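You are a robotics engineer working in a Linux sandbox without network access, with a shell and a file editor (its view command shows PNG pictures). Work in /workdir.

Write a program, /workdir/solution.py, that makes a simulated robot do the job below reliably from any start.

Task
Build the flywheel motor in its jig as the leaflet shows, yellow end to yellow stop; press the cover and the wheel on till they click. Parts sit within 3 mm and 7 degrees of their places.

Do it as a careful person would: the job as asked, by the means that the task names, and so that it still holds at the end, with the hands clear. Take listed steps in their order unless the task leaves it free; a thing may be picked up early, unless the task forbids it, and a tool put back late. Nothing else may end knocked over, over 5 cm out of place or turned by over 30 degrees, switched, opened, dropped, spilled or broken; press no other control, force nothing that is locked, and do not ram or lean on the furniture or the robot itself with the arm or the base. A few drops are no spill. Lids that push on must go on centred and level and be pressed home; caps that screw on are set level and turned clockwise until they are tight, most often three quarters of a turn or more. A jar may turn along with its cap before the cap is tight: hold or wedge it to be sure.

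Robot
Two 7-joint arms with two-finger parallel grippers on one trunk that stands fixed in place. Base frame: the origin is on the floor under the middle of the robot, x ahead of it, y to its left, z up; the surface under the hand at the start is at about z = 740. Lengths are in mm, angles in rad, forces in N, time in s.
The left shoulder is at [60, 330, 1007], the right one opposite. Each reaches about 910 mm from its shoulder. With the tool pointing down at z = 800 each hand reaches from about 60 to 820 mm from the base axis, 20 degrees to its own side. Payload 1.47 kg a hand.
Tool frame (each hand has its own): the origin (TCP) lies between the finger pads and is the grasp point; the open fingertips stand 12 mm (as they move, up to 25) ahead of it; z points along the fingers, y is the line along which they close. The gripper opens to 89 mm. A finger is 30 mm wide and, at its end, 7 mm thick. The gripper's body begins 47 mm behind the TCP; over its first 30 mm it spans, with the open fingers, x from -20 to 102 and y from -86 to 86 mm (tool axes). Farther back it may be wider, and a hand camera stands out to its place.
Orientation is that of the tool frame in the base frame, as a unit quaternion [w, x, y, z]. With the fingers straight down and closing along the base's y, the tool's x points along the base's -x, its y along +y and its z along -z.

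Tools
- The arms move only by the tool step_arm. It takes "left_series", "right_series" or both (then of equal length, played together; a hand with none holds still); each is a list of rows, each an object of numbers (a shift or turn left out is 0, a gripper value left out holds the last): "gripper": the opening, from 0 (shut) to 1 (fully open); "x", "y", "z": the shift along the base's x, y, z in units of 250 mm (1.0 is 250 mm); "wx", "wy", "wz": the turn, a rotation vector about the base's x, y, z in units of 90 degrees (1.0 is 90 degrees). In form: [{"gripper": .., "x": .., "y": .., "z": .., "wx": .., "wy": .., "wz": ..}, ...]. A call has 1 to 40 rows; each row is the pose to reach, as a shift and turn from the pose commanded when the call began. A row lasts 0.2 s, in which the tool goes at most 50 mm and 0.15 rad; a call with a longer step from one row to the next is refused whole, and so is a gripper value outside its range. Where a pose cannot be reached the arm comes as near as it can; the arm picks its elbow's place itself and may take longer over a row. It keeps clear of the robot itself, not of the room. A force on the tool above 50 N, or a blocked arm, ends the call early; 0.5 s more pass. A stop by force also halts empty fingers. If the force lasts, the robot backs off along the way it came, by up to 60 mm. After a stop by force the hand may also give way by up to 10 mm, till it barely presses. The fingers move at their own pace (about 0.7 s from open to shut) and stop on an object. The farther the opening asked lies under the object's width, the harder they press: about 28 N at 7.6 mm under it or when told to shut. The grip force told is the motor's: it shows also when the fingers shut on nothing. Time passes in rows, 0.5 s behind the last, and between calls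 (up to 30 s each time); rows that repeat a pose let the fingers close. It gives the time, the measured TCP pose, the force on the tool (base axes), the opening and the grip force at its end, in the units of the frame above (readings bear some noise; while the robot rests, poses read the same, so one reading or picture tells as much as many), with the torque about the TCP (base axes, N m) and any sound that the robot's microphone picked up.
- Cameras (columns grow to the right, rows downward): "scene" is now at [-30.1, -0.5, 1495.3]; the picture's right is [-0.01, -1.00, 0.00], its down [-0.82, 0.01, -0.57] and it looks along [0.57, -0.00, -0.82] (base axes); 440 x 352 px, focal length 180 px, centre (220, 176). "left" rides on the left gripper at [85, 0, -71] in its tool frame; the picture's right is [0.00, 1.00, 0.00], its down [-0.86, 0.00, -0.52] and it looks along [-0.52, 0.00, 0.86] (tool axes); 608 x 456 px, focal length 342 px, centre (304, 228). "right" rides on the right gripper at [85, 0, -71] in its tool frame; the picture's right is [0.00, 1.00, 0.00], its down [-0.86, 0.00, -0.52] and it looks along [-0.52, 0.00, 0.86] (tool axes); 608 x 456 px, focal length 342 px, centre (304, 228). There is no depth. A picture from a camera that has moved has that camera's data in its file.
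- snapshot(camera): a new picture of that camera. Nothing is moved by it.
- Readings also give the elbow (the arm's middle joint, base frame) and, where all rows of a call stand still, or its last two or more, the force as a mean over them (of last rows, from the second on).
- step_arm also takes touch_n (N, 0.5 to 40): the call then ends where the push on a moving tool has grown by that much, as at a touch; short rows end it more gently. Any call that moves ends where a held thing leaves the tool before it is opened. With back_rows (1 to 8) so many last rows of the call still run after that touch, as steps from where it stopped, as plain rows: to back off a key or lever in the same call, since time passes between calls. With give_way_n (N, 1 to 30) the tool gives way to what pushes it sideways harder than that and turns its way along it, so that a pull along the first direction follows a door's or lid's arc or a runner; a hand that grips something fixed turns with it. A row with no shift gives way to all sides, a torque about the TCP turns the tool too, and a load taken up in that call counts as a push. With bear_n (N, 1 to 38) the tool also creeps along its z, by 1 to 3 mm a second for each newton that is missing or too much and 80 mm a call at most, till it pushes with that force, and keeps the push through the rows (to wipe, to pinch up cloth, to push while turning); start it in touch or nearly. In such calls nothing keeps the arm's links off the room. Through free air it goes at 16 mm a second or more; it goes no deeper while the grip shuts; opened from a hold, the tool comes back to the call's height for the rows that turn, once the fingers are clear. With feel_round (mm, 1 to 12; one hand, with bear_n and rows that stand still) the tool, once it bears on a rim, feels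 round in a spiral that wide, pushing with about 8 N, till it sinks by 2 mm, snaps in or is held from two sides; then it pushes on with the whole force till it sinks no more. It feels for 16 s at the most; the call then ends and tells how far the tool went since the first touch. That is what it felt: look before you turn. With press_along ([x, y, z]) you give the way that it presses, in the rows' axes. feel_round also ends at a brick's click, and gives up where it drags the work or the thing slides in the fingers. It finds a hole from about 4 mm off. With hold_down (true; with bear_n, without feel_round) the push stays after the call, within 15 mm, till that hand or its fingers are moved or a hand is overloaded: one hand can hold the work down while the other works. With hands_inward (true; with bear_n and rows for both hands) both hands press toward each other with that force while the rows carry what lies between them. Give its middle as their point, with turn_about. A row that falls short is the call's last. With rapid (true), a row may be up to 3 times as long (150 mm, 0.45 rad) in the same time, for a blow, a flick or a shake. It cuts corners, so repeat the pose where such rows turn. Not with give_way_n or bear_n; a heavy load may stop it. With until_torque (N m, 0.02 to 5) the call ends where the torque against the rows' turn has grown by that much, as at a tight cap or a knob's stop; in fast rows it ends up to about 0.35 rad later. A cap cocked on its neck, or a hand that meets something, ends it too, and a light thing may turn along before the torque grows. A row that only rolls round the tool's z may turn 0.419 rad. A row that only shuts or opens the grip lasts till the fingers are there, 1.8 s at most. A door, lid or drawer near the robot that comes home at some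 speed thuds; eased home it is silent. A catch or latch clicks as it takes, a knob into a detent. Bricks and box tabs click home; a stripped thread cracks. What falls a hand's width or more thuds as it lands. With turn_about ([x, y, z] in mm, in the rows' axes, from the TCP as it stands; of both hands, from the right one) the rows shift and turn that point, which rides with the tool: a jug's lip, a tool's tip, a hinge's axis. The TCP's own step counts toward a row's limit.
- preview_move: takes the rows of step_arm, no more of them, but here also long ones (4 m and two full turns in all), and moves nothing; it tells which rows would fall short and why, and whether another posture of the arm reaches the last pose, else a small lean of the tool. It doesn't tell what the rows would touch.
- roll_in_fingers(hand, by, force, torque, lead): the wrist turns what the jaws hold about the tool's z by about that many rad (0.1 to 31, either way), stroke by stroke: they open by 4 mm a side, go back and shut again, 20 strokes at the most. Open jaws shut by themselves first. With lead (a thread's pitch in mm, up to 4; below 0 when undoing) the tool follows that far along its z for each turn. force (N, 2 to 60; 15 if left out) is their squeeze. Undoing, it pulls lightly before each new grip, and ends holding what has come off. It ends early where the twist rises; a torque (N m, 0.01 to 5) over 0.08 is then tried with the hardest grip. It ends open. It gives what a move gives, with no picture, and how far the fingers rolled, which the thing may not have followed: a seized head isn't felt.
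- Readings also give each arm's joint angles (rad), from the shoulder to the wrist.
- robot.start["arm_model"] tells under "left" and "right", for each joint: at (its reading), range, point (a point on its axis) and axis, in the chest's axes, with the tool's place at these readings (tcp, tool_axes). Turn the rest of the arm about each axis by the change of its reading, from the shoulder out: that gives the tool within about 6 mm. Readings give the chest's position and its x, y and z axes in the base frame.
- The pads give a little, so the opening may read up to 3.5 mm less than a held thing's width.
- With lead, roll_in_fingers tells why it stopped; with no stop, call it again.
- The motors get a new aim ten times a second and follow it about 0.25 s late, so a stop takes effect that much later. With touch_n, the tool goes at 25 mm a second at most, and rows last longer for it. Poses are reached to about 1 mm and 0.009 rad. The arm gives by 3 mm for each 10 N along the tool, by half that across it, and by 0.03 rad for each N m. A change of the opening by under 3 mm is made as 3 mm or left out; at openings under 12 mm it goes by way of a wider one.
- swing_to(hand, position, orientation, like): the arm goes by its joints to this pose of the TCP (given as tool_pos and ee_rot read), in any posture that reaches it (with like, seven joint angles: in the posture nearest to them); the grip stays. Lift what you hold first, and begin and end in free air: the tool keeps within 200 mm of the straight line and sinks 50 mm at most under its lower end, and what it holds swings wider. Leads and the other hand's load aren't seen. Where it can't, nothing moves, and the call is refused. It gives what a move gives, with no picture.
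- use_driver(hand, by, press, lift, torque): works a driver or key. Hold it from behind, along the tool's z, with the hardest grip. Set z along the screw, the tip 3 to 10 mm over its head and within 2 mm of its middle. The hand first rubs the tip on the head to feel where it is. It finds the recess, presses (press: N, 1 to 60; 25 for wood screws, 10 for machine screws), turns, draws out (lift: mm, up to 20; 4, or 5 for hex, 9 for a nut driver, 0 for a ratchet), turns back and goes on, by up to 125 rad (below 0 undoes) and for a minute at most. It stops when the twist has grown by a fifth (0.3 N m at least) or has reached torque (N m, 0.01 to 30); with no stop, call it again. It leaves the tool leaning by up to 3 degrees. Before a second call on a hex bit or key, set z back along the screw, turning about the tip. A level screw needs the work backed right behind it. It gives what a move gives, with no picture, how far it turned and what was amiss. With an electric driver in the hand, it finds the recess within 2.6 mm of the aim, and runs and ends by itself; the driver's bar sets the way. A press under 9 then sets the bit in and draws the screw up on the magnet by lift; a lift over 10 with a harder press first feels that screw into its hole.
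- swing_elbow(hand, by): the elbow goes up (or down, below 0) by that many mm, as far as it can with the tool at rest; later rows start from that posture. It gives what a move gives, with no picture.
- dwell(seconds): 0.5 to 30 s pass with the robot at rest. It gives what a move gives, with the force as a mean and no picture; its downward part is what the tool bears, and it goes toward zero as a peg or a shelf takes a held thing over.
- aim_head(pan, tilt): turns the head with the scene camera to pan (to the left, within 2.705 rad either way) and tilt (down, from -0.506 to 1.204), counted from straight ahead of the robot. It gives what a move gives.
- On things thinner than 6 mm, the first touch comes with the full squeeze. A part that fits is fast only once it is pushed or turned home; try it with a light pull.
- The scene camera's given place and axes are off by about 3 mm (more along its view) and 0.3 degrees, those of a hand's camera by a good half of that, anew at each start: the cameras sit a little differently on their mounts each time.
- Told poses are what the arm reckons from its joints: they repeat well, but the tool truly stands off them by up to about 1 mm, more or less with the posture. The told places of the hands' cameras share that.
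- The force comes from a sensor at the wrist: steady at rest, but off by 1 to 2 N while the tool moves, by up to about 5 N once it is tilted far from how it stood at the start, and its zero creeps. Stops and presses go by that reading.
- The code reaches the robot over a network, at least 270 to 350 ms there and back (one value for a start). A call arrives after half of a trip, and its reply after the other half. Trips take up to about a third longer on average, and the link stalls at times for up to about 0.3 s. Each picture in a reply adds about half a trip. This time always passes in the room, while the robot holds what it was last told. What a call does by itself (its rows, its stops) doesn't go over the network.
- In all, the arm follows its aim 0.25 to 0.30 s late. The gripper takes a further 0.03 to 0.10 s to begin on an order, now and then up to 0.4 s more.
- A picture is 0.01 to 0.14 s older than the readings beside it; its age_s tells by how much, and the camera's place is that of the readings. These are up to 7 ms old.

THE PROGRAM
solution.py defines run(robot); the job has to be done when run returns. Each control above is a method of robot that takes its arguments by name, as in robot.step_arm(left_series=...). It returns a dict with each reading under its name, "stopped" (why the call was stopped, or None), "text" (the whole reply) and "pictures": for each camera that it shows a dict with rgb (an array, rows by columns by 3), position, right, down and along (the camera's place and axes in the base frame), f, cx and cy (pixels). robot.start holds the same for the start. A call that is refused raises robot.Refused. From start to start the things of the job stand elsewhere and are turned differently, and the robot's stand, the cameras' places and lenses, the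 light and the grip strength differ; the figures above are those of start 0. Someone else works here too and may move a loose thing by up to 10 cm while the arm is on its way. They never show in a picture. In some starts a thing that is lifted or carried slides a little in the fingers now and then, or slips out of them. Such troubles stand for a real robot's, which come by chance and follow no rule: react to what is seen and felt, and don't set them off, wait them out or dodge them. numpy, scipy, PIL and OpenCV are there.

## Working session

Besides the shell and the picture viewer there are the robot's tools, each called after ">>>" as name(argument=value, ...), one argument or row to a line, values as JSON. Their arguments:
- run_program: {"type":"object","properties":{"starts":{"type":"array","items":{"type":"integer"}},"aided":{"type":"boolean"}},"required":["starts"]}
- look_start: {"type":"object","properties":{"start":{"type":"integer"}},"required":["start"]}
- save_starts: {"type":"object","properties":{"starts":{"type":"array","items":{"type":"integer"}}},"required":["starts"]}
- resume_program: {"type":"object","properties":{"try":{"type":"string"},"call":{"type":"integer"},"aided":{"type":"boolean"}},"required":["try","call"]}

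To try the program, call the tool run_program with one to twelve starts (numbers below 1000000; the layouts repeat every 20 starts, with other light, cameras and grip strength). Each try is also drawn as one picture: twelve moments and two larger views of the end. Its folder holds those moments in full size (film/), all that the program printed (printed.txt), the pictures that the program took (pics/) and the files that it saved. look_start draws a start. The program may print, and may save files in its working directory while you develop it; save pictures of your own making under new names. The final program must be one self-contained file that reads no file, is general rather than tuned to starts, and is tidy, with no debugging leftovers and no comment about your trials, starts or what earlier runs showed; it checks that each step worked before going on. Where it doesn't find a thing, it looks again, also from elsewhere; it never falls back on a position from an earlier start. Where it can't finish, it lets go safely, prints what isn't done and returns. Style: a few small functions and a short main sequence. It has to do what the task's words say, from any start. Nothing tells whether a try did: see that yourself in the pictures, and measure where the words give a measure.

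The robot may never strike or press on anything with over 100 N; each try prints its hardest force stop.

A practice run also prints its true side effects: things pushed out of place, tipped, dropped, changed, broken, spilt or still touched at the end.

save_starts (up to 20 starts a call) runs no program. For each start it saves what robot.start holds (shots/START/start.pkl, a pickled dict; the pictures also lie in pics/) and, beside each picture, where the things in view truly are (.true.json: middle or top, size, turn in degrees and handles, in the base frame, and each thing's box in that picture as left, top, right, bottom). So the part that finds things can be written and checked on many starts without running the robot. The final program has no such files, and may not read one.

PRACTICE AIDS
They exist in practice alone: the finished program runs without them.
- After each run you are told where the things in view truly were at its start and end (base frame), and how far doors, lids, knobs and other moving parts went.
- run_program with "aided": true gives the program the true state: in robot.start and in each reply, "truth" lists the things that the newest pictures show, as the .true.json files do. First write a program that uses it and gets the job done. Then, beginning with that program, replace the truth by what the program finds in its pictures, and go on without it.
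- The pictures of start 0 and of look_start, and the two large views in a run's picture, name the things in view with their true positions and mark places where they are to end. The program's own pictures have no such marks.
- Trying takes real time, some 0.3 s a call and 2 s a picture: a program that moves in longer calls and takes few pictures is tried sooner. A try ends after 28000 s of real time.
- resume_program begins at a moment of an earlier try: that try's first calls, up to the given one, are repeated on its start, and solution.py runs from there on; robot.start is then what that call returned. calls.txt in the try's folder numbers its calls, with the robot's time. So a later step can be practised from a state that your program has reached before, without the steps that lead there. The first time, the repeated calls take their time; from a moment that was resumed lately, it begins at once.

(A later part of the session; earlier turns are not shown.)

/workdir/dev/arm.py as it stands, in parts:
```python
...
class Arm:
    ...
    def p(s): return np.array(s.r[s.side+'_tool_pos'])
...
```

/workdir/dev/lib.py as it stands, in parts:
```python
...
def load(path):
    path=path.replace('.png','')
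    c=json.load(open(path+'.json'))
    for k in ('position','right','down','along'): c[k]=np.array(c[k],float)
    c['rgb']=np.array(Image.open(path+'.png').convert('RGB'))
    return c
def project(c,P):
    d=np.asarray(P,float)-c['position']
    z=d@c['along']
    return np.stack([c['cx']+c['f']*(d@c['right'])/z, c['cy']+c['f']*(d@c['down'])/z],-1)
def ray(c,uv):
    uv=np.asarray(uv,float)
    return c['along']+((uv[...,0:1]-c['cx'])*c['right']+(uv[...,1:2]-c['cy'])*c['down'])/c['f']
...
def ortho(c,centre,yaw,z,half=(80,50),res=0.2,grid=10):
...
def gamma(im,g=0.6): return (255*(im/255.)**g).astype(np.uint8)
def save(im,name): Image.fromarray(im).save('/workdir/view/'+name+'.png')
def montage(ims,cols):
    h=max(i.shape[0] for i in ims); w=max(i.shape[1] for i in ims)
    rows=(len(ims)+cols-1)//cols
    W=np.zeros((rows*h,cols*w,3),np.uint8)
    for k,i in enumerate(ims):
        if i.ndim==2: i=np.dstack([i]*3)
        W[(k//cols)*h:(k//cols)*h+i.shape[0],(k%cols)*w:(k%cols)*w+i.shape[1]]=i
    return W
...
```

View /workdir/view/a.png

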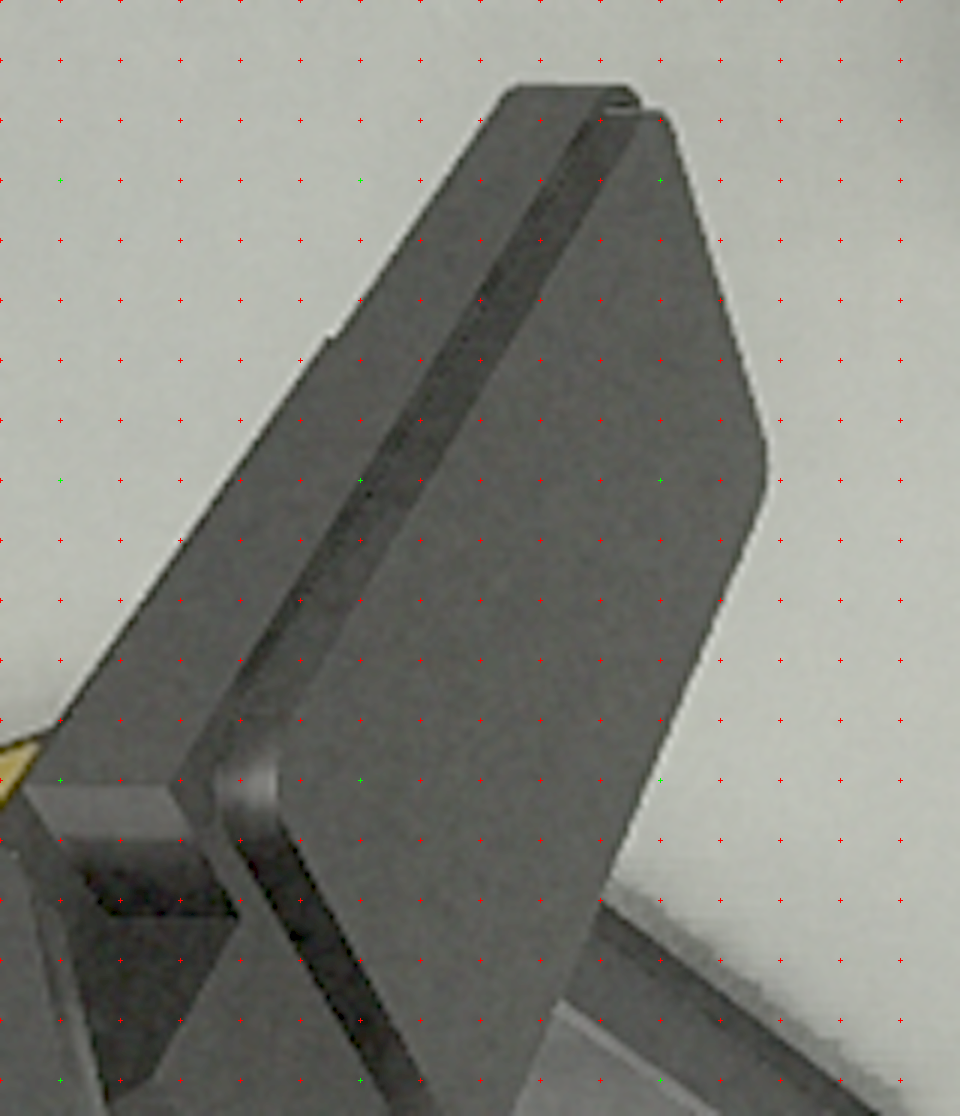

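```bash
cd /workdir/dev; cat > cal.py <<'EOF'
from lib import *
from scipy.ndimage import map_coordinates, gaussian_filter
from scipy.optimize import least_squares
from scipy.spatial.transform import Rotation as Rot
MOUNT=np.array([85,0,-70.])
a=np.arctan2(0.5172,0.8559)
def nominal(): return dict(position=MOUNT.copy(),right=np.array([0,1.,0]),down=np.array([-np.cos(a),0,-np.sin(a)]),along=np.array([-np.sin(a),0,np.cos(a)]),f=341.5,cx=304,cy=228)
def cam(p):
    c=nominal(); c['position']=c['position']+p[:3]
    if len(p)>=6:
        R=Rot.from_rotvec(p[3:6])
        for k in ('right','down','along'): c[k]=R.apply(c[k])
    return c
def bp(c,uv,axis,val):
    r=ray(c,np.array(uv,float)); return c['position']+r*(val-c['position'][axis])/r[axis]
def edges(sig,uv,nrm,reach):
    s=np.arange(-reach-1,reach+1.01,0.5)
    pts=uv[:,None]+nrm[:,None]*s[None,:,None]-0.5
    prof=map_coordinates(sig,[pts[...,1],pts[...,0]],order=1,mode='nearest')
    fall=prof[:,:-2]-prof[:,2:]; s=s[1:-1]
    k=fall[:,1:-1].argmax(1)+1; i=np.arange(len(k))
    l,m,r=fall[i,k-1],fall[i,k],fall[i,k+1]
    off=s[k]+0.5*np.clip(0.5*(r-l)/np.maximum(2*m-l-r,1e-6),-1,1)
    return off,m
def sample(segs,n=12):
    t=np.linspace(0,1,n)[None,:,None]
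    segs=np.array(segs); M=segs[:,::-1]*[1,-1,1]
    segs=np.concatenate([segs,M])
    P=(segs[:,:1]*(1-t)+segs[:,1:]*t).reshape(-1,3)
    T=np.repeat(segs[:,1]-segs[:,0],n,0); T/=np.linalg.norm(T,axis=1,keepdims=True)
    return P,T
def calib(rgb,segs,dof=6,full=False):
    sig=-gaussian_filter(np.sqrt(rgb.max(2).astype(float)),0.8)
    P,T=sample(segs); p=np.zeros(dof+1)
    for reach in (16,8,3,2):
        c=cam(p[:-1]); uv=project(c,P); t=project(c,P+T*0.1)-uv; t/=np.linalg.norm(t,axis=1,keepdims=True)
        n=np.c_[t[:,1],-t[:,0]]
        off,m=edges(sig,uv,n,reach); tgt=uv+n*off[:,None]
        def res(p):
            r=((project(cam(p[:-1]),P)-tgt)*n).sum(1)+p[-1]
            return np.r_[r,p[3:-1]/0.003*0.3,p[-1]*0.5]
        o=least_squares(res,p,loss='cauchy',f_scale=reach/6,x_scale=[1,1,1,.003,.003,.003][:dof]+[1]); p=o.x
    r=res(p)[:len(P)]
    return (p,r,P,n) if full else p
if __name__=='__main__':
    c=cam(np.array([0,2.7,0.]))
    segs=[[bp(c,(100,320.5),0,15),bp(c,(122,288.5),0,15)],
          [bp(c,(128,284.2),0,15),bp(c,(143,284.2),0,15)],
          [bp(c,(153.5,295),1,-44.4),bp(c,(166,338),1,-44.4)],
          [bp(c,(165,359),1,-44.4),bp(c,(137,428),1,-44.4)],
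          [bp(c,(58,380),0,10),bp(c,(91,331.5),0,10)]]
    segs=np.array(segs); print(np.round(segs,1))
    ims=[load(f'/workdir/shots/{i}/pics/000_{s}')['rgb'] for i in range(60) for s in ('left','right')]
    for it in range(4):
        out=[calib(im,segs,6,True) for im in ims]
        ps=np.array([o[0] for o in out]); R=np.array([o[1] for o in out])
        print('mean',np.round(ps.mean(0),4),'sd',np.round(ps.std(0),4),'rms',np.median(np.abs(R)))
        med=np.median(R,0)+0; P,n=out[0][2:]
        # move the segments so that mean residual and mean offset are zero
        cm=cam(ps.mean(0)[:-1]); uv=project(cm,P)+n*(ps[:,-1].mean()-med)[:,None]
        K=len(segs); uv=uv.reshape(2*K,12,2); m=uv[K:,::-1].copy(); m[...,0]=608-m[...,0]; print('asym',np.round((uv[:K]-m).mean(1),2).ravel()); uv=(uv[:K]+m)/2
        t=np.linspace(0,1,12)
        for k in range(K):
            co=np.polyfit(t,uv[k],1); ax,val=((0,15),(0,15),(1,-44.4),(1,-44.4),(0,10))[k]
            segs[k]=[bp(nominal(),co[1],ax,val),bp(nominal(),co[0]+co[1],ax,val)]
        print(np.round(segs,2).tolist())
    np.save('segs.npy',segs)
    for i in range(0,60): print(i,np.round(ps[2*i,:3],2),np.round(np.degrees(ps[2*i,3:6]),2),round(ps[2*i,6],2),np.round(np.mean(np.abs(R[2*i])<0.5),2),'|',np.round(ps[2*i+1,:3],2),np.round(np.degrees(ps[2*i+1,3:6]),2),round(ps[2*i+1,6],2),np.round(np.mean(np.abs(R[2*i+1])<0.5),2))
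EOF
time python3 cal.py
```

```text
[[[ 15.  -53.1  -3.1]
  [ 15.  -53.1  10. ]]

 [[ 15.  -52.1  12. ]
  [ 15.  -47.5  12. ]]

 [[ 11.8 -44.4  10.6]
  [ -7.4 -44.4  10.3]]

 [[-12.8 -44.4   6.1]
  [-13.1 -44.4 -16.7]]

 [[ 10.  -57.5 -17.8]
  [ 10.  -57.5  -2.5]]]
mean [-3.7800e-02  2.9500e-02 -2.1032e+00  1.0000e-04  1.6600e-02  4.0000e-04
  8.6600e-02] sd [1.1996e+00 1.0483e+00 2.0669e+00 1.7000e-03 3.5000e-03 4.5000e-03
 1.7710e-01] rms 0.13531584331230662
asym [0.17 0.13 0.1  0.09 0.11 0.07 0.12 0.03 0.17 0.1 ]
[[[15.0, -52.17, -3.1], [15.0, -52.14, 9.69]], [[15.0, -51.16, 11.42], [15.0, -46.58, 11.41]], [[10.45, -44.4, 11.2], [-9.23, -44.4, 11.14]], [[-14.13, -44.4, 7.31], [-14.13, -44.4, -15.65]], [[10.0, -56.86, -17.18], [10.0, -56.78, -2.22]]]
mean [-0.0117 -0.0025 -0.0283 -0.0002  0.0002  0.0003 -0.0033] sd [1.2504e+00 1.0898e+00 2.0111e+00 2.0000e-03 2.8000e-03 4.9000e-03
 1.7450e-01] rms 0.08496358872725238
asym [0.12 0.18 0.06 0.14 0.07 0.11 0.1  0.1  0.11 0.18]
[[[15.0, -52.17, -2.89], [15.0, -52.13, 9.93]], [[15.0, -51.16, 11.42], [15.0, -46.57, 11.41]], [[10.2, -44.4, 11.21], [-9.53, -44.4, 11.16]], [[-14.12, -44.4, 8.04], [-14.14, -44.4, -15.08]], [[10.0, -56.86, -16.88], [10.0, -56.77, -1.85]]]
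mean [ 0.0002 -0.0356  0.0167 -0.0002 -0.      0.     -0.0025] sd [1.2349e+00 1.0670e+00 2.0271e+00 2.0000e-03 2.5000e-03 3.6000e-03
 1.7550e-01] rms 0.08478971976336067
asym [0.2  0.1  0.13 0.06 0.12 0.05 0.12 0.04 0.17 0.08]
[[[15.0, -52.17, -2.71], [15.0, -52.13, 10.15]], [[15.0, -51.16, 11.4], [15.0, -46.57, 11.39]], [[9.95, -44.4, 11.19], [-9.82, -44.4, 11.13]], [[-14.12, -44.4, 8.76], [-14.14, -44.4, -14.54]], [[10.0, -56.86, -16.6], [10.0, -56.77, -1.5]]]
mean [ 0.0114 -0.0276  0.0055 -0.0001 -0.0002  0.0001 -0.0112] sd [1.2353e+00 1.0682e+00 2.0328e+00 2.0000e-03 2.8000e-03 3.7000e-03
 1.7610e-01] rms 0.08363068056862166
asym [0.19 0.09 0.13 0.05 0.11 0.05 0.12 0.04 0.17 0.08]
[[[15.0, -52.17, -2.51], [15.0, -52.13, 10.39]], [[15.0, -51.16, 11.4], [15.0, -46.57, 11.39]], [[9.7, -44.4, 11.2], [-10.09, -44.4, 11.13]], [[-14.08, -44.4, 9.5], [-14.16, -44.4, -13.95]], [[10.0, -56.86, -16.3], [10.0, -56.75, -1.14]]]
0 [ 0.73  0.82 -3.86] [-0.18 -0.01  0.  ] -0.05 0.99 | [-0.98  0.06 -0.92] [ 0.14 -0.01 -0.05] -0.07 0.99
1 [-0.54 -0.35 -0.06] [-0.06  0.03 -0.01] -0.15 0.98 | [-0.81  0.52  2.3 ] [-0.08  0.    0.05] -0.07 1.0
2 [-0.99  2.51  0.69] [-0.04 -0.   -0.13] 0.13 0.98 | [-1.29  0.    0.23] [-0.15 -0.19 -0.06] -0.27 0.97
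3 [-1.05 -0.96  1.69] [-0.23 -0.15  0.09] -0.21 1.0 | [ 1.04  2.44 -1.09] [-0.08  0.12 -0.01] -0.1 0.98
4 [ 1.25 -1.24 -2.34] [ 0.1   0.02 -0.15] 0.13 0.99 | [-0.03 -0.44 -0.65] [ 0.01 -0.06  0.02] -0.35 0.99
5 [ 0.33 -0.74 -1.11] [-0.29 -0.11  0.2 ] 0.06 0.98 | [ 1.15 -0.54 -0.53] [ 0.01  0.09 -0.15] 0.19 0.99
6 [ 0.69 -0.16 -3.84] [-0.08  0.06 -0.07] -0.23 0.98 | [ 0.6  -0.98 -0.48] [0.1  0.06 0.04] -0.08 0.99
7 [ 1.11 -0.6  -1.92] [-0.05 -0.02 -0.01] 0.06 0.98 | [-0.9  -1.07  3.95] [0.02 0.08 0.16] 0.01 0.97
8 [ 2.68 -0.32 -5.65] [-0.12 -0.   -0.12] -0.11 0.99 | [-0.48 -0.73 -0.91] [ 0.06 -0.09  0.04] -0.27 0.99
9 [-2.42 -0.52  4.07] [-0.05 -0.25 -0.03] -0.19 0.99 | [-0.89  2.12  1.13] [ 0.04 -0.23  0.04] 0.19 0.98
10 [-2.57 -1.36  2.66] [-0.07 -0.24 -0.05] 0.26 1.0 | [-0.36  0.86  2.54] [ 0.03 -0.15  0.01] 0.19 0.99
11 [-0.46 -0.77  3.16] [-0.14 -0.08 -0.04] -0.27 0.99 | [-0.09 -0.79 -2.69] [-0.1  -0.18  0.19] 0.02 0.99
12 [-0.45  0.57  0.27] [ 0.06 -0.09  0.03] 0.03 0.99 | [-0.8  -0.02  0.38] [ 0.03 -0.11 -0.12] 0.09 0.99
13 [0.72 0.21 0.06] [-0.15  0.13  0.07] -0.22 0.99 | [-1.4   0.29  1.87] [ 0.07 -0.12  0.03] 0.03 1.0
14 [-1.01  1.07  2.13] [-0.2  -0.32  0.02] 0.3 0.94 | [-0.76 -0.55  0.16] [ 0.08 -0.06 -0.05] -0.07 0.98
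15 [-0.32  0.65  3.41] [-0.1   0.06 -0.03] 0.04 0.97 | [ 1.18  0.79 -3.11] [-0.04  0.22  0.03] 0.09 0.98
16 [-0.08  1.42  0.6 ] [-0.04  0.05  0.08] -0.07 1.0 | [-0.22  1.16  2.1 ] [-0.05 -0.   -0.03] -0.39 0.99
17 [ 0.59 -0.49 -4.89] [-0.1   0.07 -0.07] -0.07 0.99 | [ 1.66 -0.26 -1.09] [0.16 0.05 0.  ] 0.32 1.0
18 [-0.77  0.57  2.48] [-0.03  0.04 -0.14] 0.19 0.98 | [-0.63  1.11  0.11] [0.05 0.03 0.18] -0.11 0.99
19 [ 0.55 -0.29 -0.06] [ 0.06 -0.16 -0.15] 0.17 0.99 | [-0.19  0.45  2.17] [0.06 0.09 0.04] 0.03 0.98
20 [-0.17 -1.3   0.25] [ 0.   -0.01 -0.03] -0.16 0.99 | [ 0.99 -1.59 -0.86] [ 0.11  0.11 -0.12] 0.05 0.98
21 [-1.47 -1.29 -0.06] [-0.02 -0.1  -0.02] 0.11 1.0 | [-0.48 -0.21 -1.01] [ 0.07 -0.11  0.14] 0.22 1.0
22 [ 0.68 -0.85 -2.83] [-0.22 -0.16 -0.17] 0.21 0.95 | [-1.85  3.59 -3.29] [-0.1   1.1   1.93] -0.2 0.62
23 [-0.24 -1.36 -0.53] [-0.14  0.02 -0.15] -0.06 0.99 | [ 2.24  3.06 -0.42] [-0.15  0.18 -0.08] 0.05 1.0
24 [ 0.04  1.75 -2.12] [-0.18  0.01 -0.16] 0.16 1.0 | [0.02 1.54 0.01] [ 0.03 -0.07  0.06] 0.1 0.99
25 [ 1.78  1.13 -1.06] [ 0.01  0.11 -0.05] 0.16 0.99 | [-0.84 -0.11  2.47] [ 0.23 -0.08  0.24] -0.03 0.98
26 [-0.64  0.26  1.62] [ 0.01 -0.02 -0.08] -0.11 1.0 | [ 1.09 -0.38 -2.31] [0.15 0.07 0.32] -0.03 0.98
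27 [-0.82  0.23  2.43] [-0.2  -0.4  -0.14] 0.01 0.98 | [-1.5   1.23  2.35] [ 0.03 -0.18  0.03] -0.27 0.94
28 [ 1.49 -1.34  0.6 ] [-0.16 -0.02 -0.12] 0.06 1.0 | [0.09 0.24 1.62] [ 0.1   0.07 -0.  ] -0.13 1.0
29 [-0.58  0.52  1.65] [-0.2  -0.16  0.01] 0.16 1.0 | [-0.26  0.19 -0.48] [0.19 0.07 0.16] 0.21 1.0
30 [0.13 0.88 0.62] [-0.1   0.01 -0.07] 0.13 0.98 | [-1.03  0.5  -0.23] [ 0.26 -0.18  0.17] 0.34 0.98
31 [ 1.1  -0.67  0.95] [-0.13  0.22 -0.1 ] -0.26 0.97 | [-2.75  1.37  4.05] [ 0.05 -0.3   0.03] -0.43 0.98
32 [0.37 0.28 2.32] [-0.02  0.15 -0.1 ] -0.08 0.99 | [ 0.15 -0.38 -2.05] [ 0.06  0.15 -0.06] 0.11 0.99
33 [ 0.8  -1.18  1.  ] [ 0.03  0.02 -0.2 ] 0.21 0.96 | [ 1.76 -0.43 -1.82] [ 0.14 -0.06  0.16] -0.11 0.98
34 [-1.87 -1.17  1.36] [-0.07 -0.02 -0.14] -0.13 0.98 | [-0.13  0.37  0.43] [ 0.14  0.05 -0.04] 0.27 0.98
35 [ 2.53 -1.28 -2.62] [-0.08  0.19 -0.02] -0.04 1.0 | [ 1.8   0.98 -3.04] [ 0.09 -0.02 -0.04] -0.19 1.0
36 [-0.57 -2.45  3.18] [ 0.16 -0.    0.  ] 0.3 1.0 | [-2.03  0.4   0.29] [ 0.12 -0.34  0.01] -0.13 1.0
37 [ 1.17 -1.21 -2.22] [ 0.    0.03 -0.26] 0.09 1.0 | [-0.36 -1.37  0.61] [ 0.08  0.04 -0.03] -0.02 0.99
38 [ 1.94 -1.36 -5.1 ] [-0.06  0.06 -0.21] -0.22 0.99 | [0.53 0.32 0.37] [-0.06  0.01  0.03] -0.07 0.99
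39 [-1.53 -0.54  3.64] [-0.03 -0.04  0.08] -0.26 0.98 | [-1.64  0.65  1.56] [-0.08 -0.11 -0.02] 0.15 1.0
40 [-0.63 -0.38  0.86] [-0.22  0.04 -0.04] -0.07 0.98 | [-0.18 -0.31 -0.47] [ 0.07 -0.08 -0.03] -0.11 0.98
41 [-0.57 -0.16 -0.11] [-0.01 -0.15 -0.13] 0.18 0.97 | [-0.98  0.08  1.96] [ 0.01 -0.04  0.13] 0.08 0.98
42 [ 0.46 -1.17  0.05] [-0.07 -0.07 -0.07] 0.05 0.99 | [-0.65 -1.05  0.19] [ 0.05 -0.04 -0.01] 0.0 0.96
43 [-0.71 -0.83  0.8 ] [-0.02 -0.17 -0.05] -0.05 1.0 | [0.09 0.79 0.57] [ 0.02  0.03 -0.04] 0.19 0.99
44 [-0.38 -0.8   0.52] [-0.24  0.04  0.1 ] 0.0 0.99 | [-0.77  0.31  0.64] [ 0.03 -0.02 -0.09] -0.28 1.0
45 [ 2.42 -0.91 -0.89] [-0.19  0.27  0.09] 0.04 0.98 | [-0.57 -0.54 -0.67] [ 0.21 -0.11  0.02] 0.07 0.98
46 [ 1.83 -0.03 -0.01] [ 0.03 -0.02 -0.24] 0.11 0.97 | [ 1.06  0.5  -3.83] [0.12 0.14 0.36] -0.18 0.99
47 [-1.11  0.52  0.57] [ 0.05 -0.11  0.01] 0.07 0.99 | [ 1.2   2.85 -0.48] [0.02 0.12 0.05] 0.26 0.93
48 [ 2.71 -1.16 -3.66] [ 0.03  0.24 -0.06] -0.15 0.99 | [ 0.01  0.13 -1.37] [0.03 0.12 0.06] 0.21 1.0
49 [ 1.26 -1.08 -1.32] [ 0.03  0.04 -0.07] -0.02 1.0 | [ 0.1   0.9  -1.49] [0.21 0.04 0.05] -0.34 0.99
50 [1.08 0.15 0.18] [-0.16 -0.03 -0.32] 0.15 0.99 | [ 1.91  0.31 -1.62] [-0.02  0.29  0.02] -0.26 1.0
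51 [-1.97 -1.44  2.64] [-0.12 -0.1  -0.05] -0.14 0.98 | [ 0.06 -0.44  2.37] [ 0.16 -0.06  0.03] -0.03 0.98
52 [ 0.18 -0.09  0.01] [ 0.   -0.07 -0.18] 0.01 1.0 | [ 2.74 -0.3  -2.97] [-0.01  0.04 -0.15] -0.26 1.0
53 [0.12 0.71 0.27] [-0.04 -0.02 -0.  ] 0.04 1.0 | [-3.33  0.68  3.81] [-0.08 -0.36 -0.05] 0.31 1.0
54 [0.82 0.22 0.78] [-0.13  0.04 -0.02] 0.01 1.0 | [ 0.    0.58 -2.96] [ 0.04 -0.02  0.13] -0.13 0.99
55 [ 1.43 -1.43 -0.08] [-0.12 -0.04 -0.16] -0.3 0.94 | [-1.91 -1.95  2.68] [ 0.08 -0.14 -0.07] 0.01 0.98
56 [ 2.22 -1.99 -0.6 ] [-0.01 -0.01 -0.02] 0.17 1.0 | [-0.61  0.61 -1.12] [0.21 0.03 0.17] -0.21 0.96
57 [1.1  0.12 1.19] [-0.04  0.22  0.09] -0.09 0.98 | [-1.55  0.35  1.81] [ 0.09 -0.07  0.23] -0.24 1.0
58 [ 1.86 -1.03 -2.59] [-0.08 -0.01  0.02] -0.04 0.99 | [-0.62  0.82 -0.09] [ 0.05 -0.09  0.04] 0.2 0.99
59 [-0.68 -1.47  1.04] [ 0.12 -0.01  0.17] 0.3 0.98 | [ 0.16  1.16 -0.2 ] [ 0.16  0.1  -0.1 ] -0.31 0.98
real	0m18.354s
user	0m17.416s
sys	0m0.927s
```

```bash
cd /workdir/dev; cat > geo.py <<'EOF'
from cal import *
SEGS=np.array([[[15.0, -52.16, -1], [15.0, -52.13, 9]], [[15.0, -51.0, 11.4], [15.0, -46.8, 11.39]], [[9.7, -44.4, 11.2], [-9, -44.4, 11.13]], [[-14.1, -44.4, 6.5], [-14.15, -44.4, -14]], [[10.0, -56.86, -15], [10.0, -56.76, -2.5]]])
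def fixcam(c,p,use='cam'):
    """camera pose corrected by the finger calibration"""
    n=nominal(); A=np.stack([c['right'],c['down'],c['along']],1); N=np.stack([n['right'],n['down'],n['along']],1)
    R=A@N.T; t=c['position']-R@MOUNT
    if use=='tool': t=np.array(c['tool'])
    k=cam(p[:6]); o=dict(c); o['position']=t+R@k['position']
    for a in ('right','down','along'): o[a]=R@k[a]
    o['R']=R; o['t']=t
    return o
def box(l,w,z0,z1,cx=0,cy=0): return np.array([[cx+x*l/2,cy+y*w/2,z] for x in(-1,1) for y in(-1,1) for z in(z0,z1)])
def cyl(d,z0,z1,n=36):
    a=np.arange(n)*2*np.pi/n
    return np.concatenate([np.c_[d/2*np.cos(a),d/2*np.sin(a),np.full(n,z)] for z in (z0,z1)])
def place(V,x,y,z,yaw): return Rot.from_euler('z',yaw,degrees=True).apply(V)+[x,y,z]
def outline(c,V,step=4):
    uv=project(c,V); h=cv2.convexHull(uv.astype(np.float32),returnPoints=False).ravel()
    I=[];J=[];T=[];N=[]
    ctr=uv[h].mean(0)
    for i,j in zip(h,np.roll(h,-1)):
        d=uv[j]-uv[i]; L=np.linalg.norm(d); k=max(1,int(L/step))
        n=np.array([d[1],-d[0]])/max(L,1e-6)
        if n@(uv[i]-ctr)<0:n=-n
        for t in (np.arange(k)+.5)/k: I.append(i);J.append(j);T.append(t);N.append(n)
    return np.array(I),np.array(J),np.array(T)[:,None],np.array(N)
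def fit(views,model,p0,reaches=(10,5,3,2),verbose=False):
    """views: list of (cam, signal); model(p)-> list of vertex arrays (convex bodies), per view index"""
    p=np.array(p0,float)
    for reach in reaches:
        obs=[]
        for vi,(c,sig) in enumerate(views):
            for bi,V in enumerate(model(p,vi)):
                I,J,T,N=outline(c,V); uv=project(c,V[I]*(1-T)+V[J]*T)
                s=sig[bi] if isinstance(sig,list) else sig
                off,m=edges(s,uv,N,reach)
                ok=(uv[:,0]>3)&(uv[:,0]<605)&(uv[:,1]>3)&(uv[:,1]<453)&(m>0.3*np.median(m))
                obs.append((vi,bi,I[ok],J[ok],T[ok],N[ok],(uv+N*off[:,None])[ok]))
        def res(p):
            M=[model(p,vi) for vi in range(len(views))]
            return np.concatenate([((project(views[vi][0],M[vi][bi][I]*(1-T)+M[vi][bi][J]*T)-tg)*N).sum(1) for vi,bi,I,J,T,N,tg in obs])
        o=least_squares(res,p,loss='cauchy',f_scale=reach/5); p=o.x
    r=res(p)
    return p,np.median(np.abs(r)),np.mean(np.abs(r)<0.7)
def dark(c): return -gaussian_filter(np.sqrt(c['rgb'].max(2).astype(float)),0.8)
def blue(c):
    f=gaussian_filter(c['rgb'].astype(float),(1,1,0))+5
    return np.log(f[...,2]/f[...,0])
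def draw(c,Vs,s=2,box_=None,col=(255,0,0),g=0.7):
    im=gamma(cv2.resize(c['rgb'],None,fx=s,fy=s,interpolation=cv2.INTER_CUBIC),g)
    for V in Vs:
        uv=project(c,V); h=cv2.convexHull(uv.astype(np.float32))
        cv2.polylines(im,[np.round((h*s-0.5)*16).astype(np.int32)],True,col,1,cv2.LINE_AA,4)
    if box_ is not None: im=im[box_[1]*s:box_[3]*s,box_[0]*s:box_[2]*s]
    return im
EOF
cat > t5.py <<'EOF'
from geo import *
LOG=pickle.load(open('/workdir/runs/004_start2/log.pkl','rb'))
cal={}
for c in LOG:
    if c['opening']>88:
        p=calib(c['rgb'],SEGS); cal.setdefault(c['side'],[]).append(p); 
for s in cal: print(s,np.round(np.median(cal[s],0),4),np.round(np.std(cal[s],0),4)); cal[s]=np.median(cal[s],0)
for mode in ('told','cam','tool'):
    C=[c if mode=='told' else fixcam(c,cal[c['side']],mode) for c in LOG]
    views=[(c,dark(c)) for c in C[12:18]]
    p,r,g=fit(views,lambda p,i:[place(box(p[3],p[4],0,p[5]),p[0],p[1],p[6],p[2])],[579,129,26,120,54,8,740])
    print(mode,np.round(p,2),r,g)
    for v in views:
        q,r,g=fit([v],lambda q,i:[place(box(p[3],p[4],0,p[5]),q[0],q[1],q[3],q[2])],[579,129,26,740])
        print('   ',np.round(q,2),round(r,2),round(g,2))
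    views=[(c,blue(c)) for c in C[18:23]]
    p,r,g=fit(views,lambda p,i:[place(box(p[3],p[4],0,p[5]),p[0],p[1],p[6],p[2])],[400,77,-21,113,47,32,740])
    print(mode,np.round(p,2),r,g)
    for v in views:
        q,r,g=fit([v],lambda q,i:[place(box(p[3],p[4],0,p[5]),q[0],q[1],q[3],q[2])],[400,77,-21,740])
        print('   ',np.round(q,2),round(r,2),round(g,2))
EOF
python3 t5.py
```

```text
right [-1.3134e+00  1.6220e-01  2.2340e-01 -1.8000e-03 -3.8000e-03 -1.0000e-04
 -2.9800e-01] [0.1218 0.2549 0.132  0.0014 0.0016 0.0015 0.0558]
left [-9.8320e-01  2.4731e+00  7.2040e-01 -1.2000e-03 -5.0000e-04 -2.2000e-03
  1.8320e-01] [0.1844 0.2528 0.3694 0.0011 0.0027 0.0012 0.0691]
told [581.85 129.71  25.93 118.65  54.5    8.42 739.18] 0.7556093353407608 0.4883966244725738
    [582.91 127.41  26.01 739.28] 0.21 0.81
    [584.18 128.86  26.03 739.25] 0.1 0.92
    [584.15 130.78  25.95 739.42] 0.11 0.92
    [584.24 131.04  25.88 738.97] 0.11 0.93
    [578.27 134.51  25.98 731.04] 0.1 0.86
    [578.41 131.48  26.05 728.52] 0.09 1.0
told [404.27  79.97 -21.32 114.92  48.44  32.21 735.73] 0.6408591347005578 0.5221238938053098
    [400.99  81.37 -21.37 735.61] 0.17 0.92
    [403.81  79.44 -21.44 737.18] 0.35 0.79
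    [403.92  77.22 -21.43 737.13] 0.28 0.83
    [404.71  78.39 -21.14 737.42] 0.46 0.65
    [401.99  75.13 -21.33 736.24] 0.29 0.85
cam [580.42 129.36  26.05 119.54  53.78   9.15 739.83] 0.24811966809556799 0.8734042553191489
    [583.71 129.77  26.17 734.79] 0.18 0.77
    [580.34 129.47  26.13 739.88] 0.08 0.99
    [580.32 129.4   26.06 739.83] 0.11 0.99
    [580.66 130.3   26.04 738.56] 0.12 0.85
    [582.34 130.29  26.05 739.38] 0.1 0.86
    [578.31 128.28  26.17 729.39] 0.12 0.88
cam [401.25  78.1  -21.21 112.78  47.08  30.7  740.95] 0.3081113133257532 0.8049065420560748
    [400.19  78.58 -21.24 740.05] 0.33 0.76
    [401.23  78.01 -21.24 741.14] 0.26 0.84
    [401.16  78.04 -21.29 740.97] 0.21 0.83
    [401.56  78.18 -21.2  740.97] 0.27 0.85
    [400.92  78.15 -21.22 741.04] 0.28 0.89
tool [579.98 129.17  26.06 117.14  53.77   8.74 739.63] 0.2258154917577633 0.8227320125130344
    [581.23 128.54  26.15 733.88] 0.23 0.91
    [579.97 129.26  26.14 739.53] 0.1 0.92
    [580.17 129.25  26.05 739.56] 0.11 0.93
    [579.8  129.33  26.03 739.22] 0.16 0.93
    [581.73 130.01  26.06 739.88] 0.13 0.8
    [578.11 128.    26.17 729.19] 0.08 1.0
tool [399.82  77.25 -21.23 112.39  46.91  30.71 741.1 ] 0.372485138200368 0.7587412587412588
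    [398.85  77.5  -21.24 739.89] 0.32 0.76
    [400.08  77.18 -21.25 741.36] 0.26 0.83
    [399.71  77.18 -21.28 740.97] 0.2 0.83
    [399.83  77.41 -21.19 741.13] 0.28 0.84
    [399.58  77.4  -21.22 741.34] 0.26 0.89
```

```bash
cd /workdir/dev; cat >> geo.py <<'EOF'
def qR(q): return Rot.from_quat([q[1],q[2],q[3],q[0]])
def toolcam(c,p):
    R=qR(c['q']).as_matrix(); t=np.array(c['tool']); k=cam(p[:6]); o=dict(c); o['position']=t+R@k['position']
    for a in ('right','down','along'): o[a]=R@k[a]
    o['R']=R;o['t']=t
    return o
def loadlog(path,mode='tool'):
    LOG=pickle.load(open(path,'rb')); cal={}
    for c in LOG:
        if c['opening']>88: cal.setdefault(c['side'],[]).append(calib(c['rgb'],SEGS))
    cal={s:np.median(v,0) for s,v in cal.items()}
    return [toolcam(c,cal[c['side']]) if mode=='tool' else fixcam(c,cal[c['side']],mode) for c in LOG]
EOF
cat > t6.py <<'EOF'
from geo import *
A=loadlog('/workdir/runs/004_start2/log.pkl','tool'); B=loadlog('/workdir/runs/004_start2/log.pkl','cam')
for a,b in zip(A,B): print(a['side'],a['tag'],np.round(np.degrees(Rot.from_matrix(b['R']@a['R'].T).as_rotvec()),2),np.round(b['t']-a['t'],1))
ims=[]
for i in (12,14,15,17):
    ims.append(gamma(ortho(A[i],(579.5,129.2),26.05,749,(66,32),0.15,grid=5),0.5))
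    ims.append(gamma(ortho(A[i],(579.5,129.2),26.05,770,(66,32),0.15,grid=5),0.5))
save(montage(ims,2),'a')
EOF
python3 t6.py
```

```text
right open [-0.02 -0.01 -0.07] [ 0.2 -0.2 -0.5]
left open [-0.03  0.03 -0.07] [1.3 0.7 0.4]
left op89 [-0.04  0.03 -0.08] [1.4 0.2 0.5]
left op70 [-0.03 -0.04 -0.12] [1.4 0.3 0.1]
left op55 [ 0.03 -0.06 -0.09] [1.2 0.3 0.3]
left op47 [ 0.01 -0.   -0.09] [1.7 0.5 0.3]
left op35 [-0.01 -0.02 -0.1 ] [1.1 0.4 0.5]
left op25 [-0.01 -0.01 -0.09] [1.  0.4 0.5]
left op15 [-0.01 -0.01 -0.09] [1.2 0.4 0.4]
left op12 [ 0.02 -0.04 -0.08] [1.1 0.7 0.4]
left op6 [-0.06  0.01 -0.12] [1.4 0.5 0.4]
left op0 [-0.01  0.02 -0.13] [1.4 0.5 0.3]
left case [ 0.    0.01 -0.18] [1.3 0.6 0.8]
left case [-0.01 -0.08 -0.11] [1.6 0.8 0.7]
left case [ 0.02 -0.02 -0.15] [1.3 0.6 0.7]
left case [-0.09 -0.05 -0.09] [1.9 0.6 0.6]
left case [ 0.06 -0.02 -0.18] [1.6 0.6 0.3]
left case [-0.07 -0.04 -0.11] [1.3 0.8 0.5]
left cover [-0.03  0.   -0.11] [1.5 1.  0.7]
left cover [-0.01 -0.04 -0.08] [1.2 0.7 0.3]
left cover [-0.02 -0.11  0.09] [1.4 0.7 0.5]
left cover [ 0.    0.05 -0.08] [1.6 0.4 0.2]
left cover [ 0.06 -0.01 -0.03] [1.1 0.8 0.2]
right jig [ 0.06 -0.01 -0.06] [-0.3 -0.9 -0.3]
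right jig [-0.11  0.08 -0.11] [-0.  -0.4 -0.3]
right jig [-0.   -0.02 -0.06] [ 0.  -0.4 -0.3]
right jig [0.   0.06 0.01] [-0.1 -0.  -0.2]
right tray [-0.14  0.09 -0.09] [ 0.4 -0.1 -0.6]
right tray [ 0.02  0.1  -0.12] [ 0.1 -0.2 -0.9]
right tray [-0.01  0.02 -0.21] [ 0.1 -0.2 -0.2]
right tray [ 0.01  0.02 -0.1 ] [-0.  -0.5 -0.2]
```

View /workdir/view/a.png

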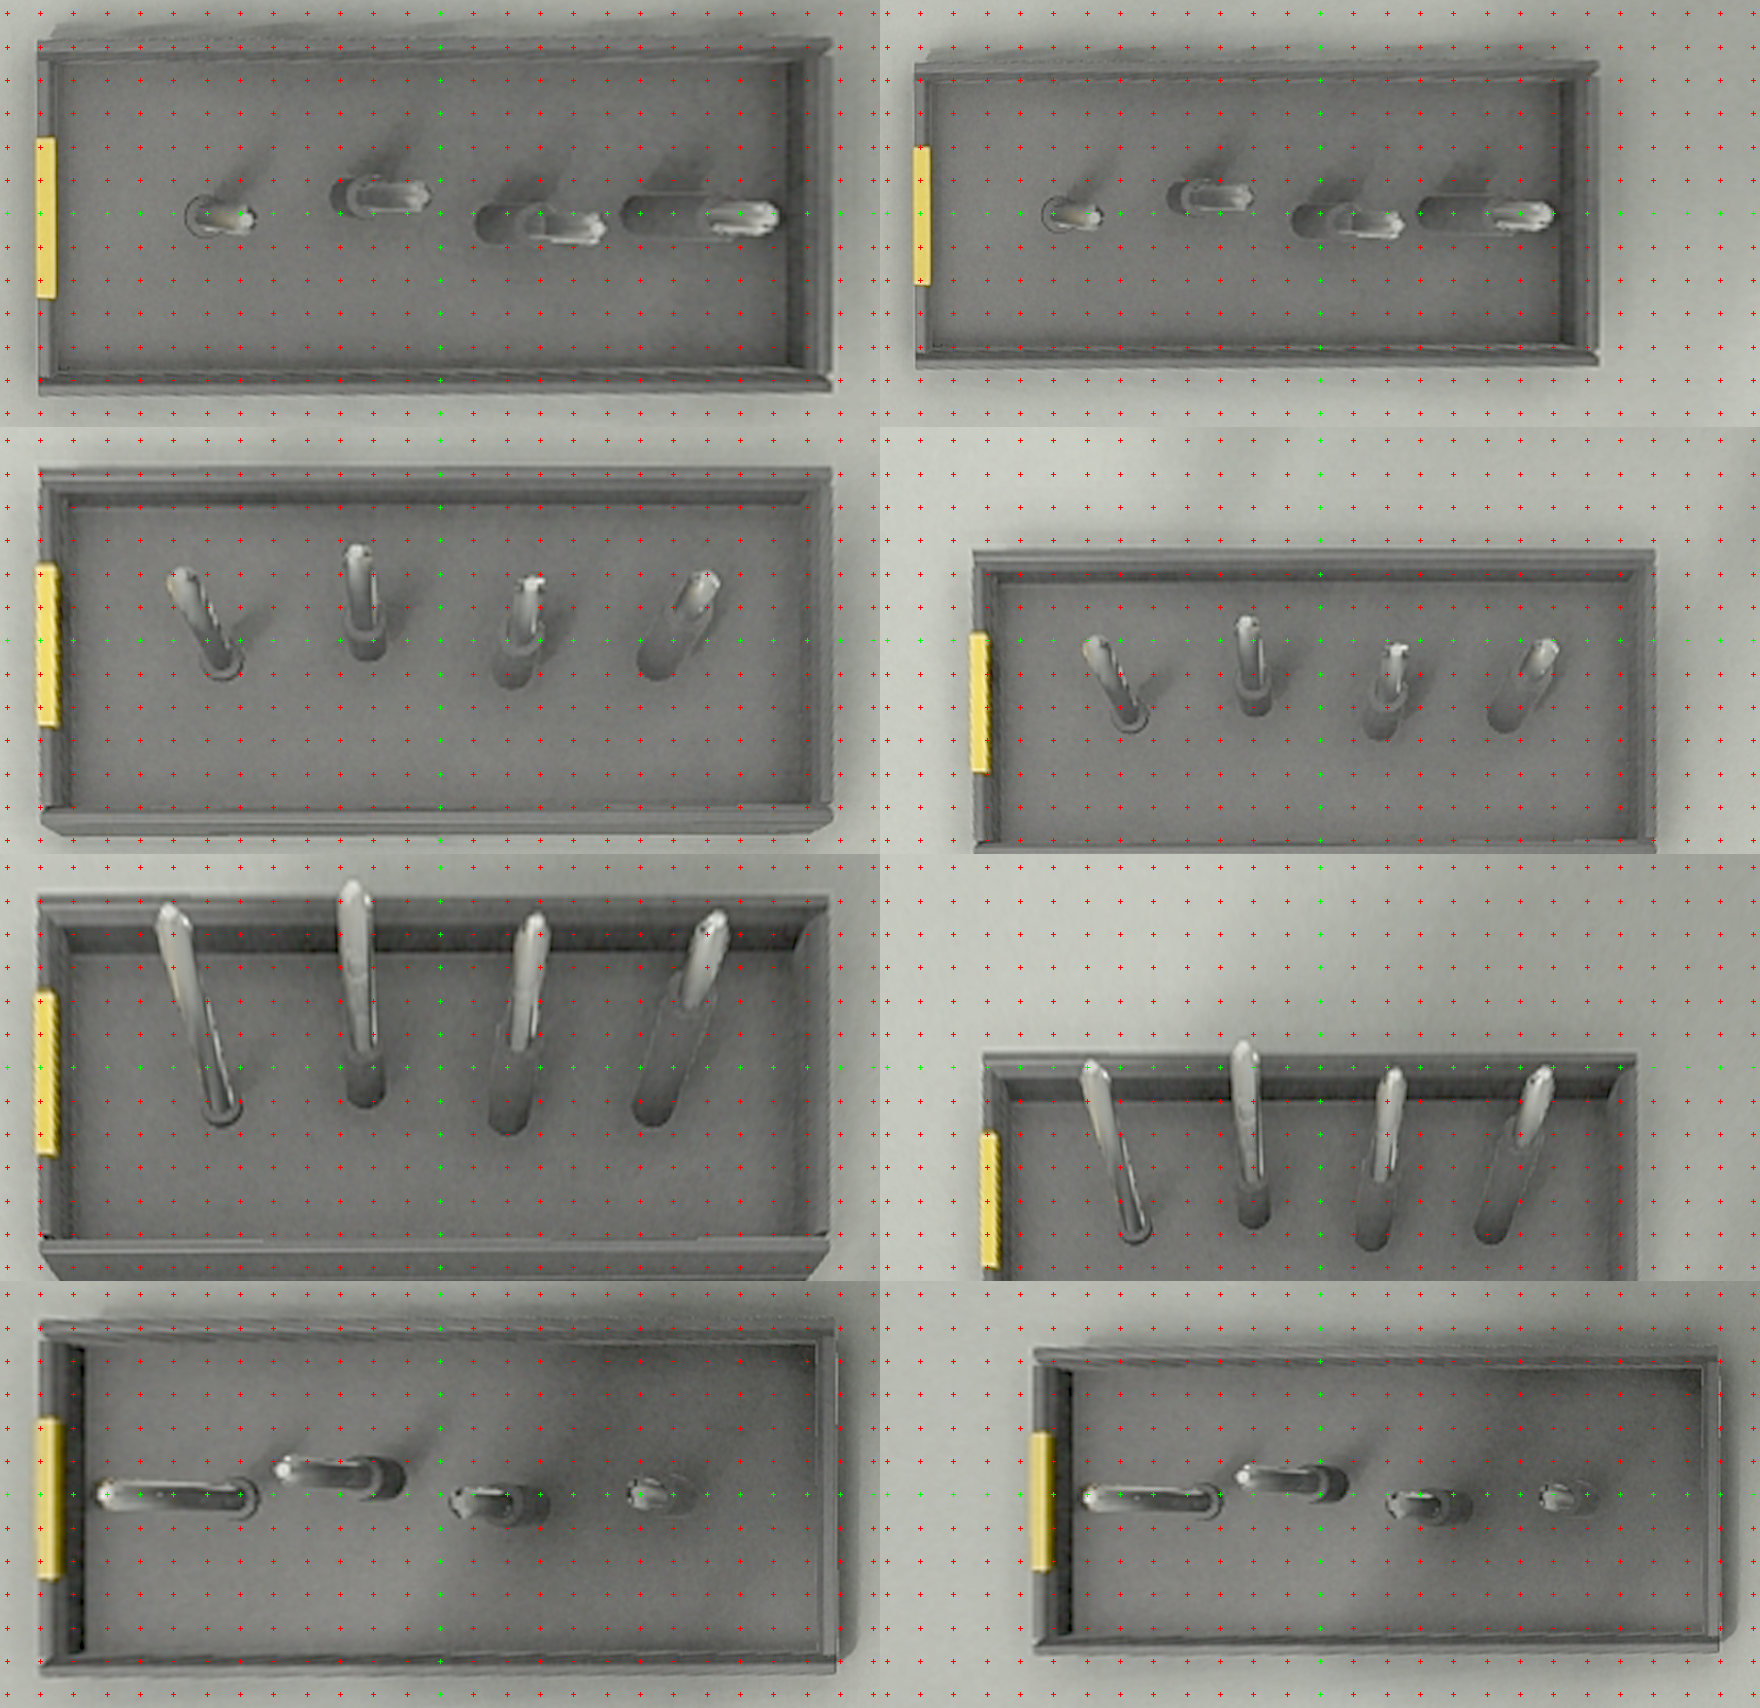

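```bash
cd /workdir/dev; cat > t7.py <<'EOF'
from geo import *
A=loadlog('/workdir/runs/004_start2/log.pkl','tool')
ims=[]
ctr=np.array([579.5,129.2,0])+Rot.from_euler('z',26.05,degrees=True).apply([-0.7,-0.3,0])
for i in (12,13,14,15,16,17):
    for p in ((-33,0),(-11,2.5),(11,-2),(34,0)):
        q=ctr+Rot.from_euler('z',26.05,degrees=True).apply([p[0],p[1],0])
        ims.append(gamma(ortho(A[i],q,26.05,770.6,(6,5),0.035,grid=1),0.6))
save(montage(ims,4),'a')
ims=[]
for i in (23,24,25,26):
    ims.append(gamma(ortho(A[i],(508,-118),-90,752,(100,62),0.23,grid=10),0.8))
    ims.append(gamma(ortho(A[i],(508,-118),-90,758,(100,62),0.23,grid=10),0.8))
save(montage(ims[:8],2)[:1620],'b')
EOF
python3 t7.py
```

```text
(no output)
```

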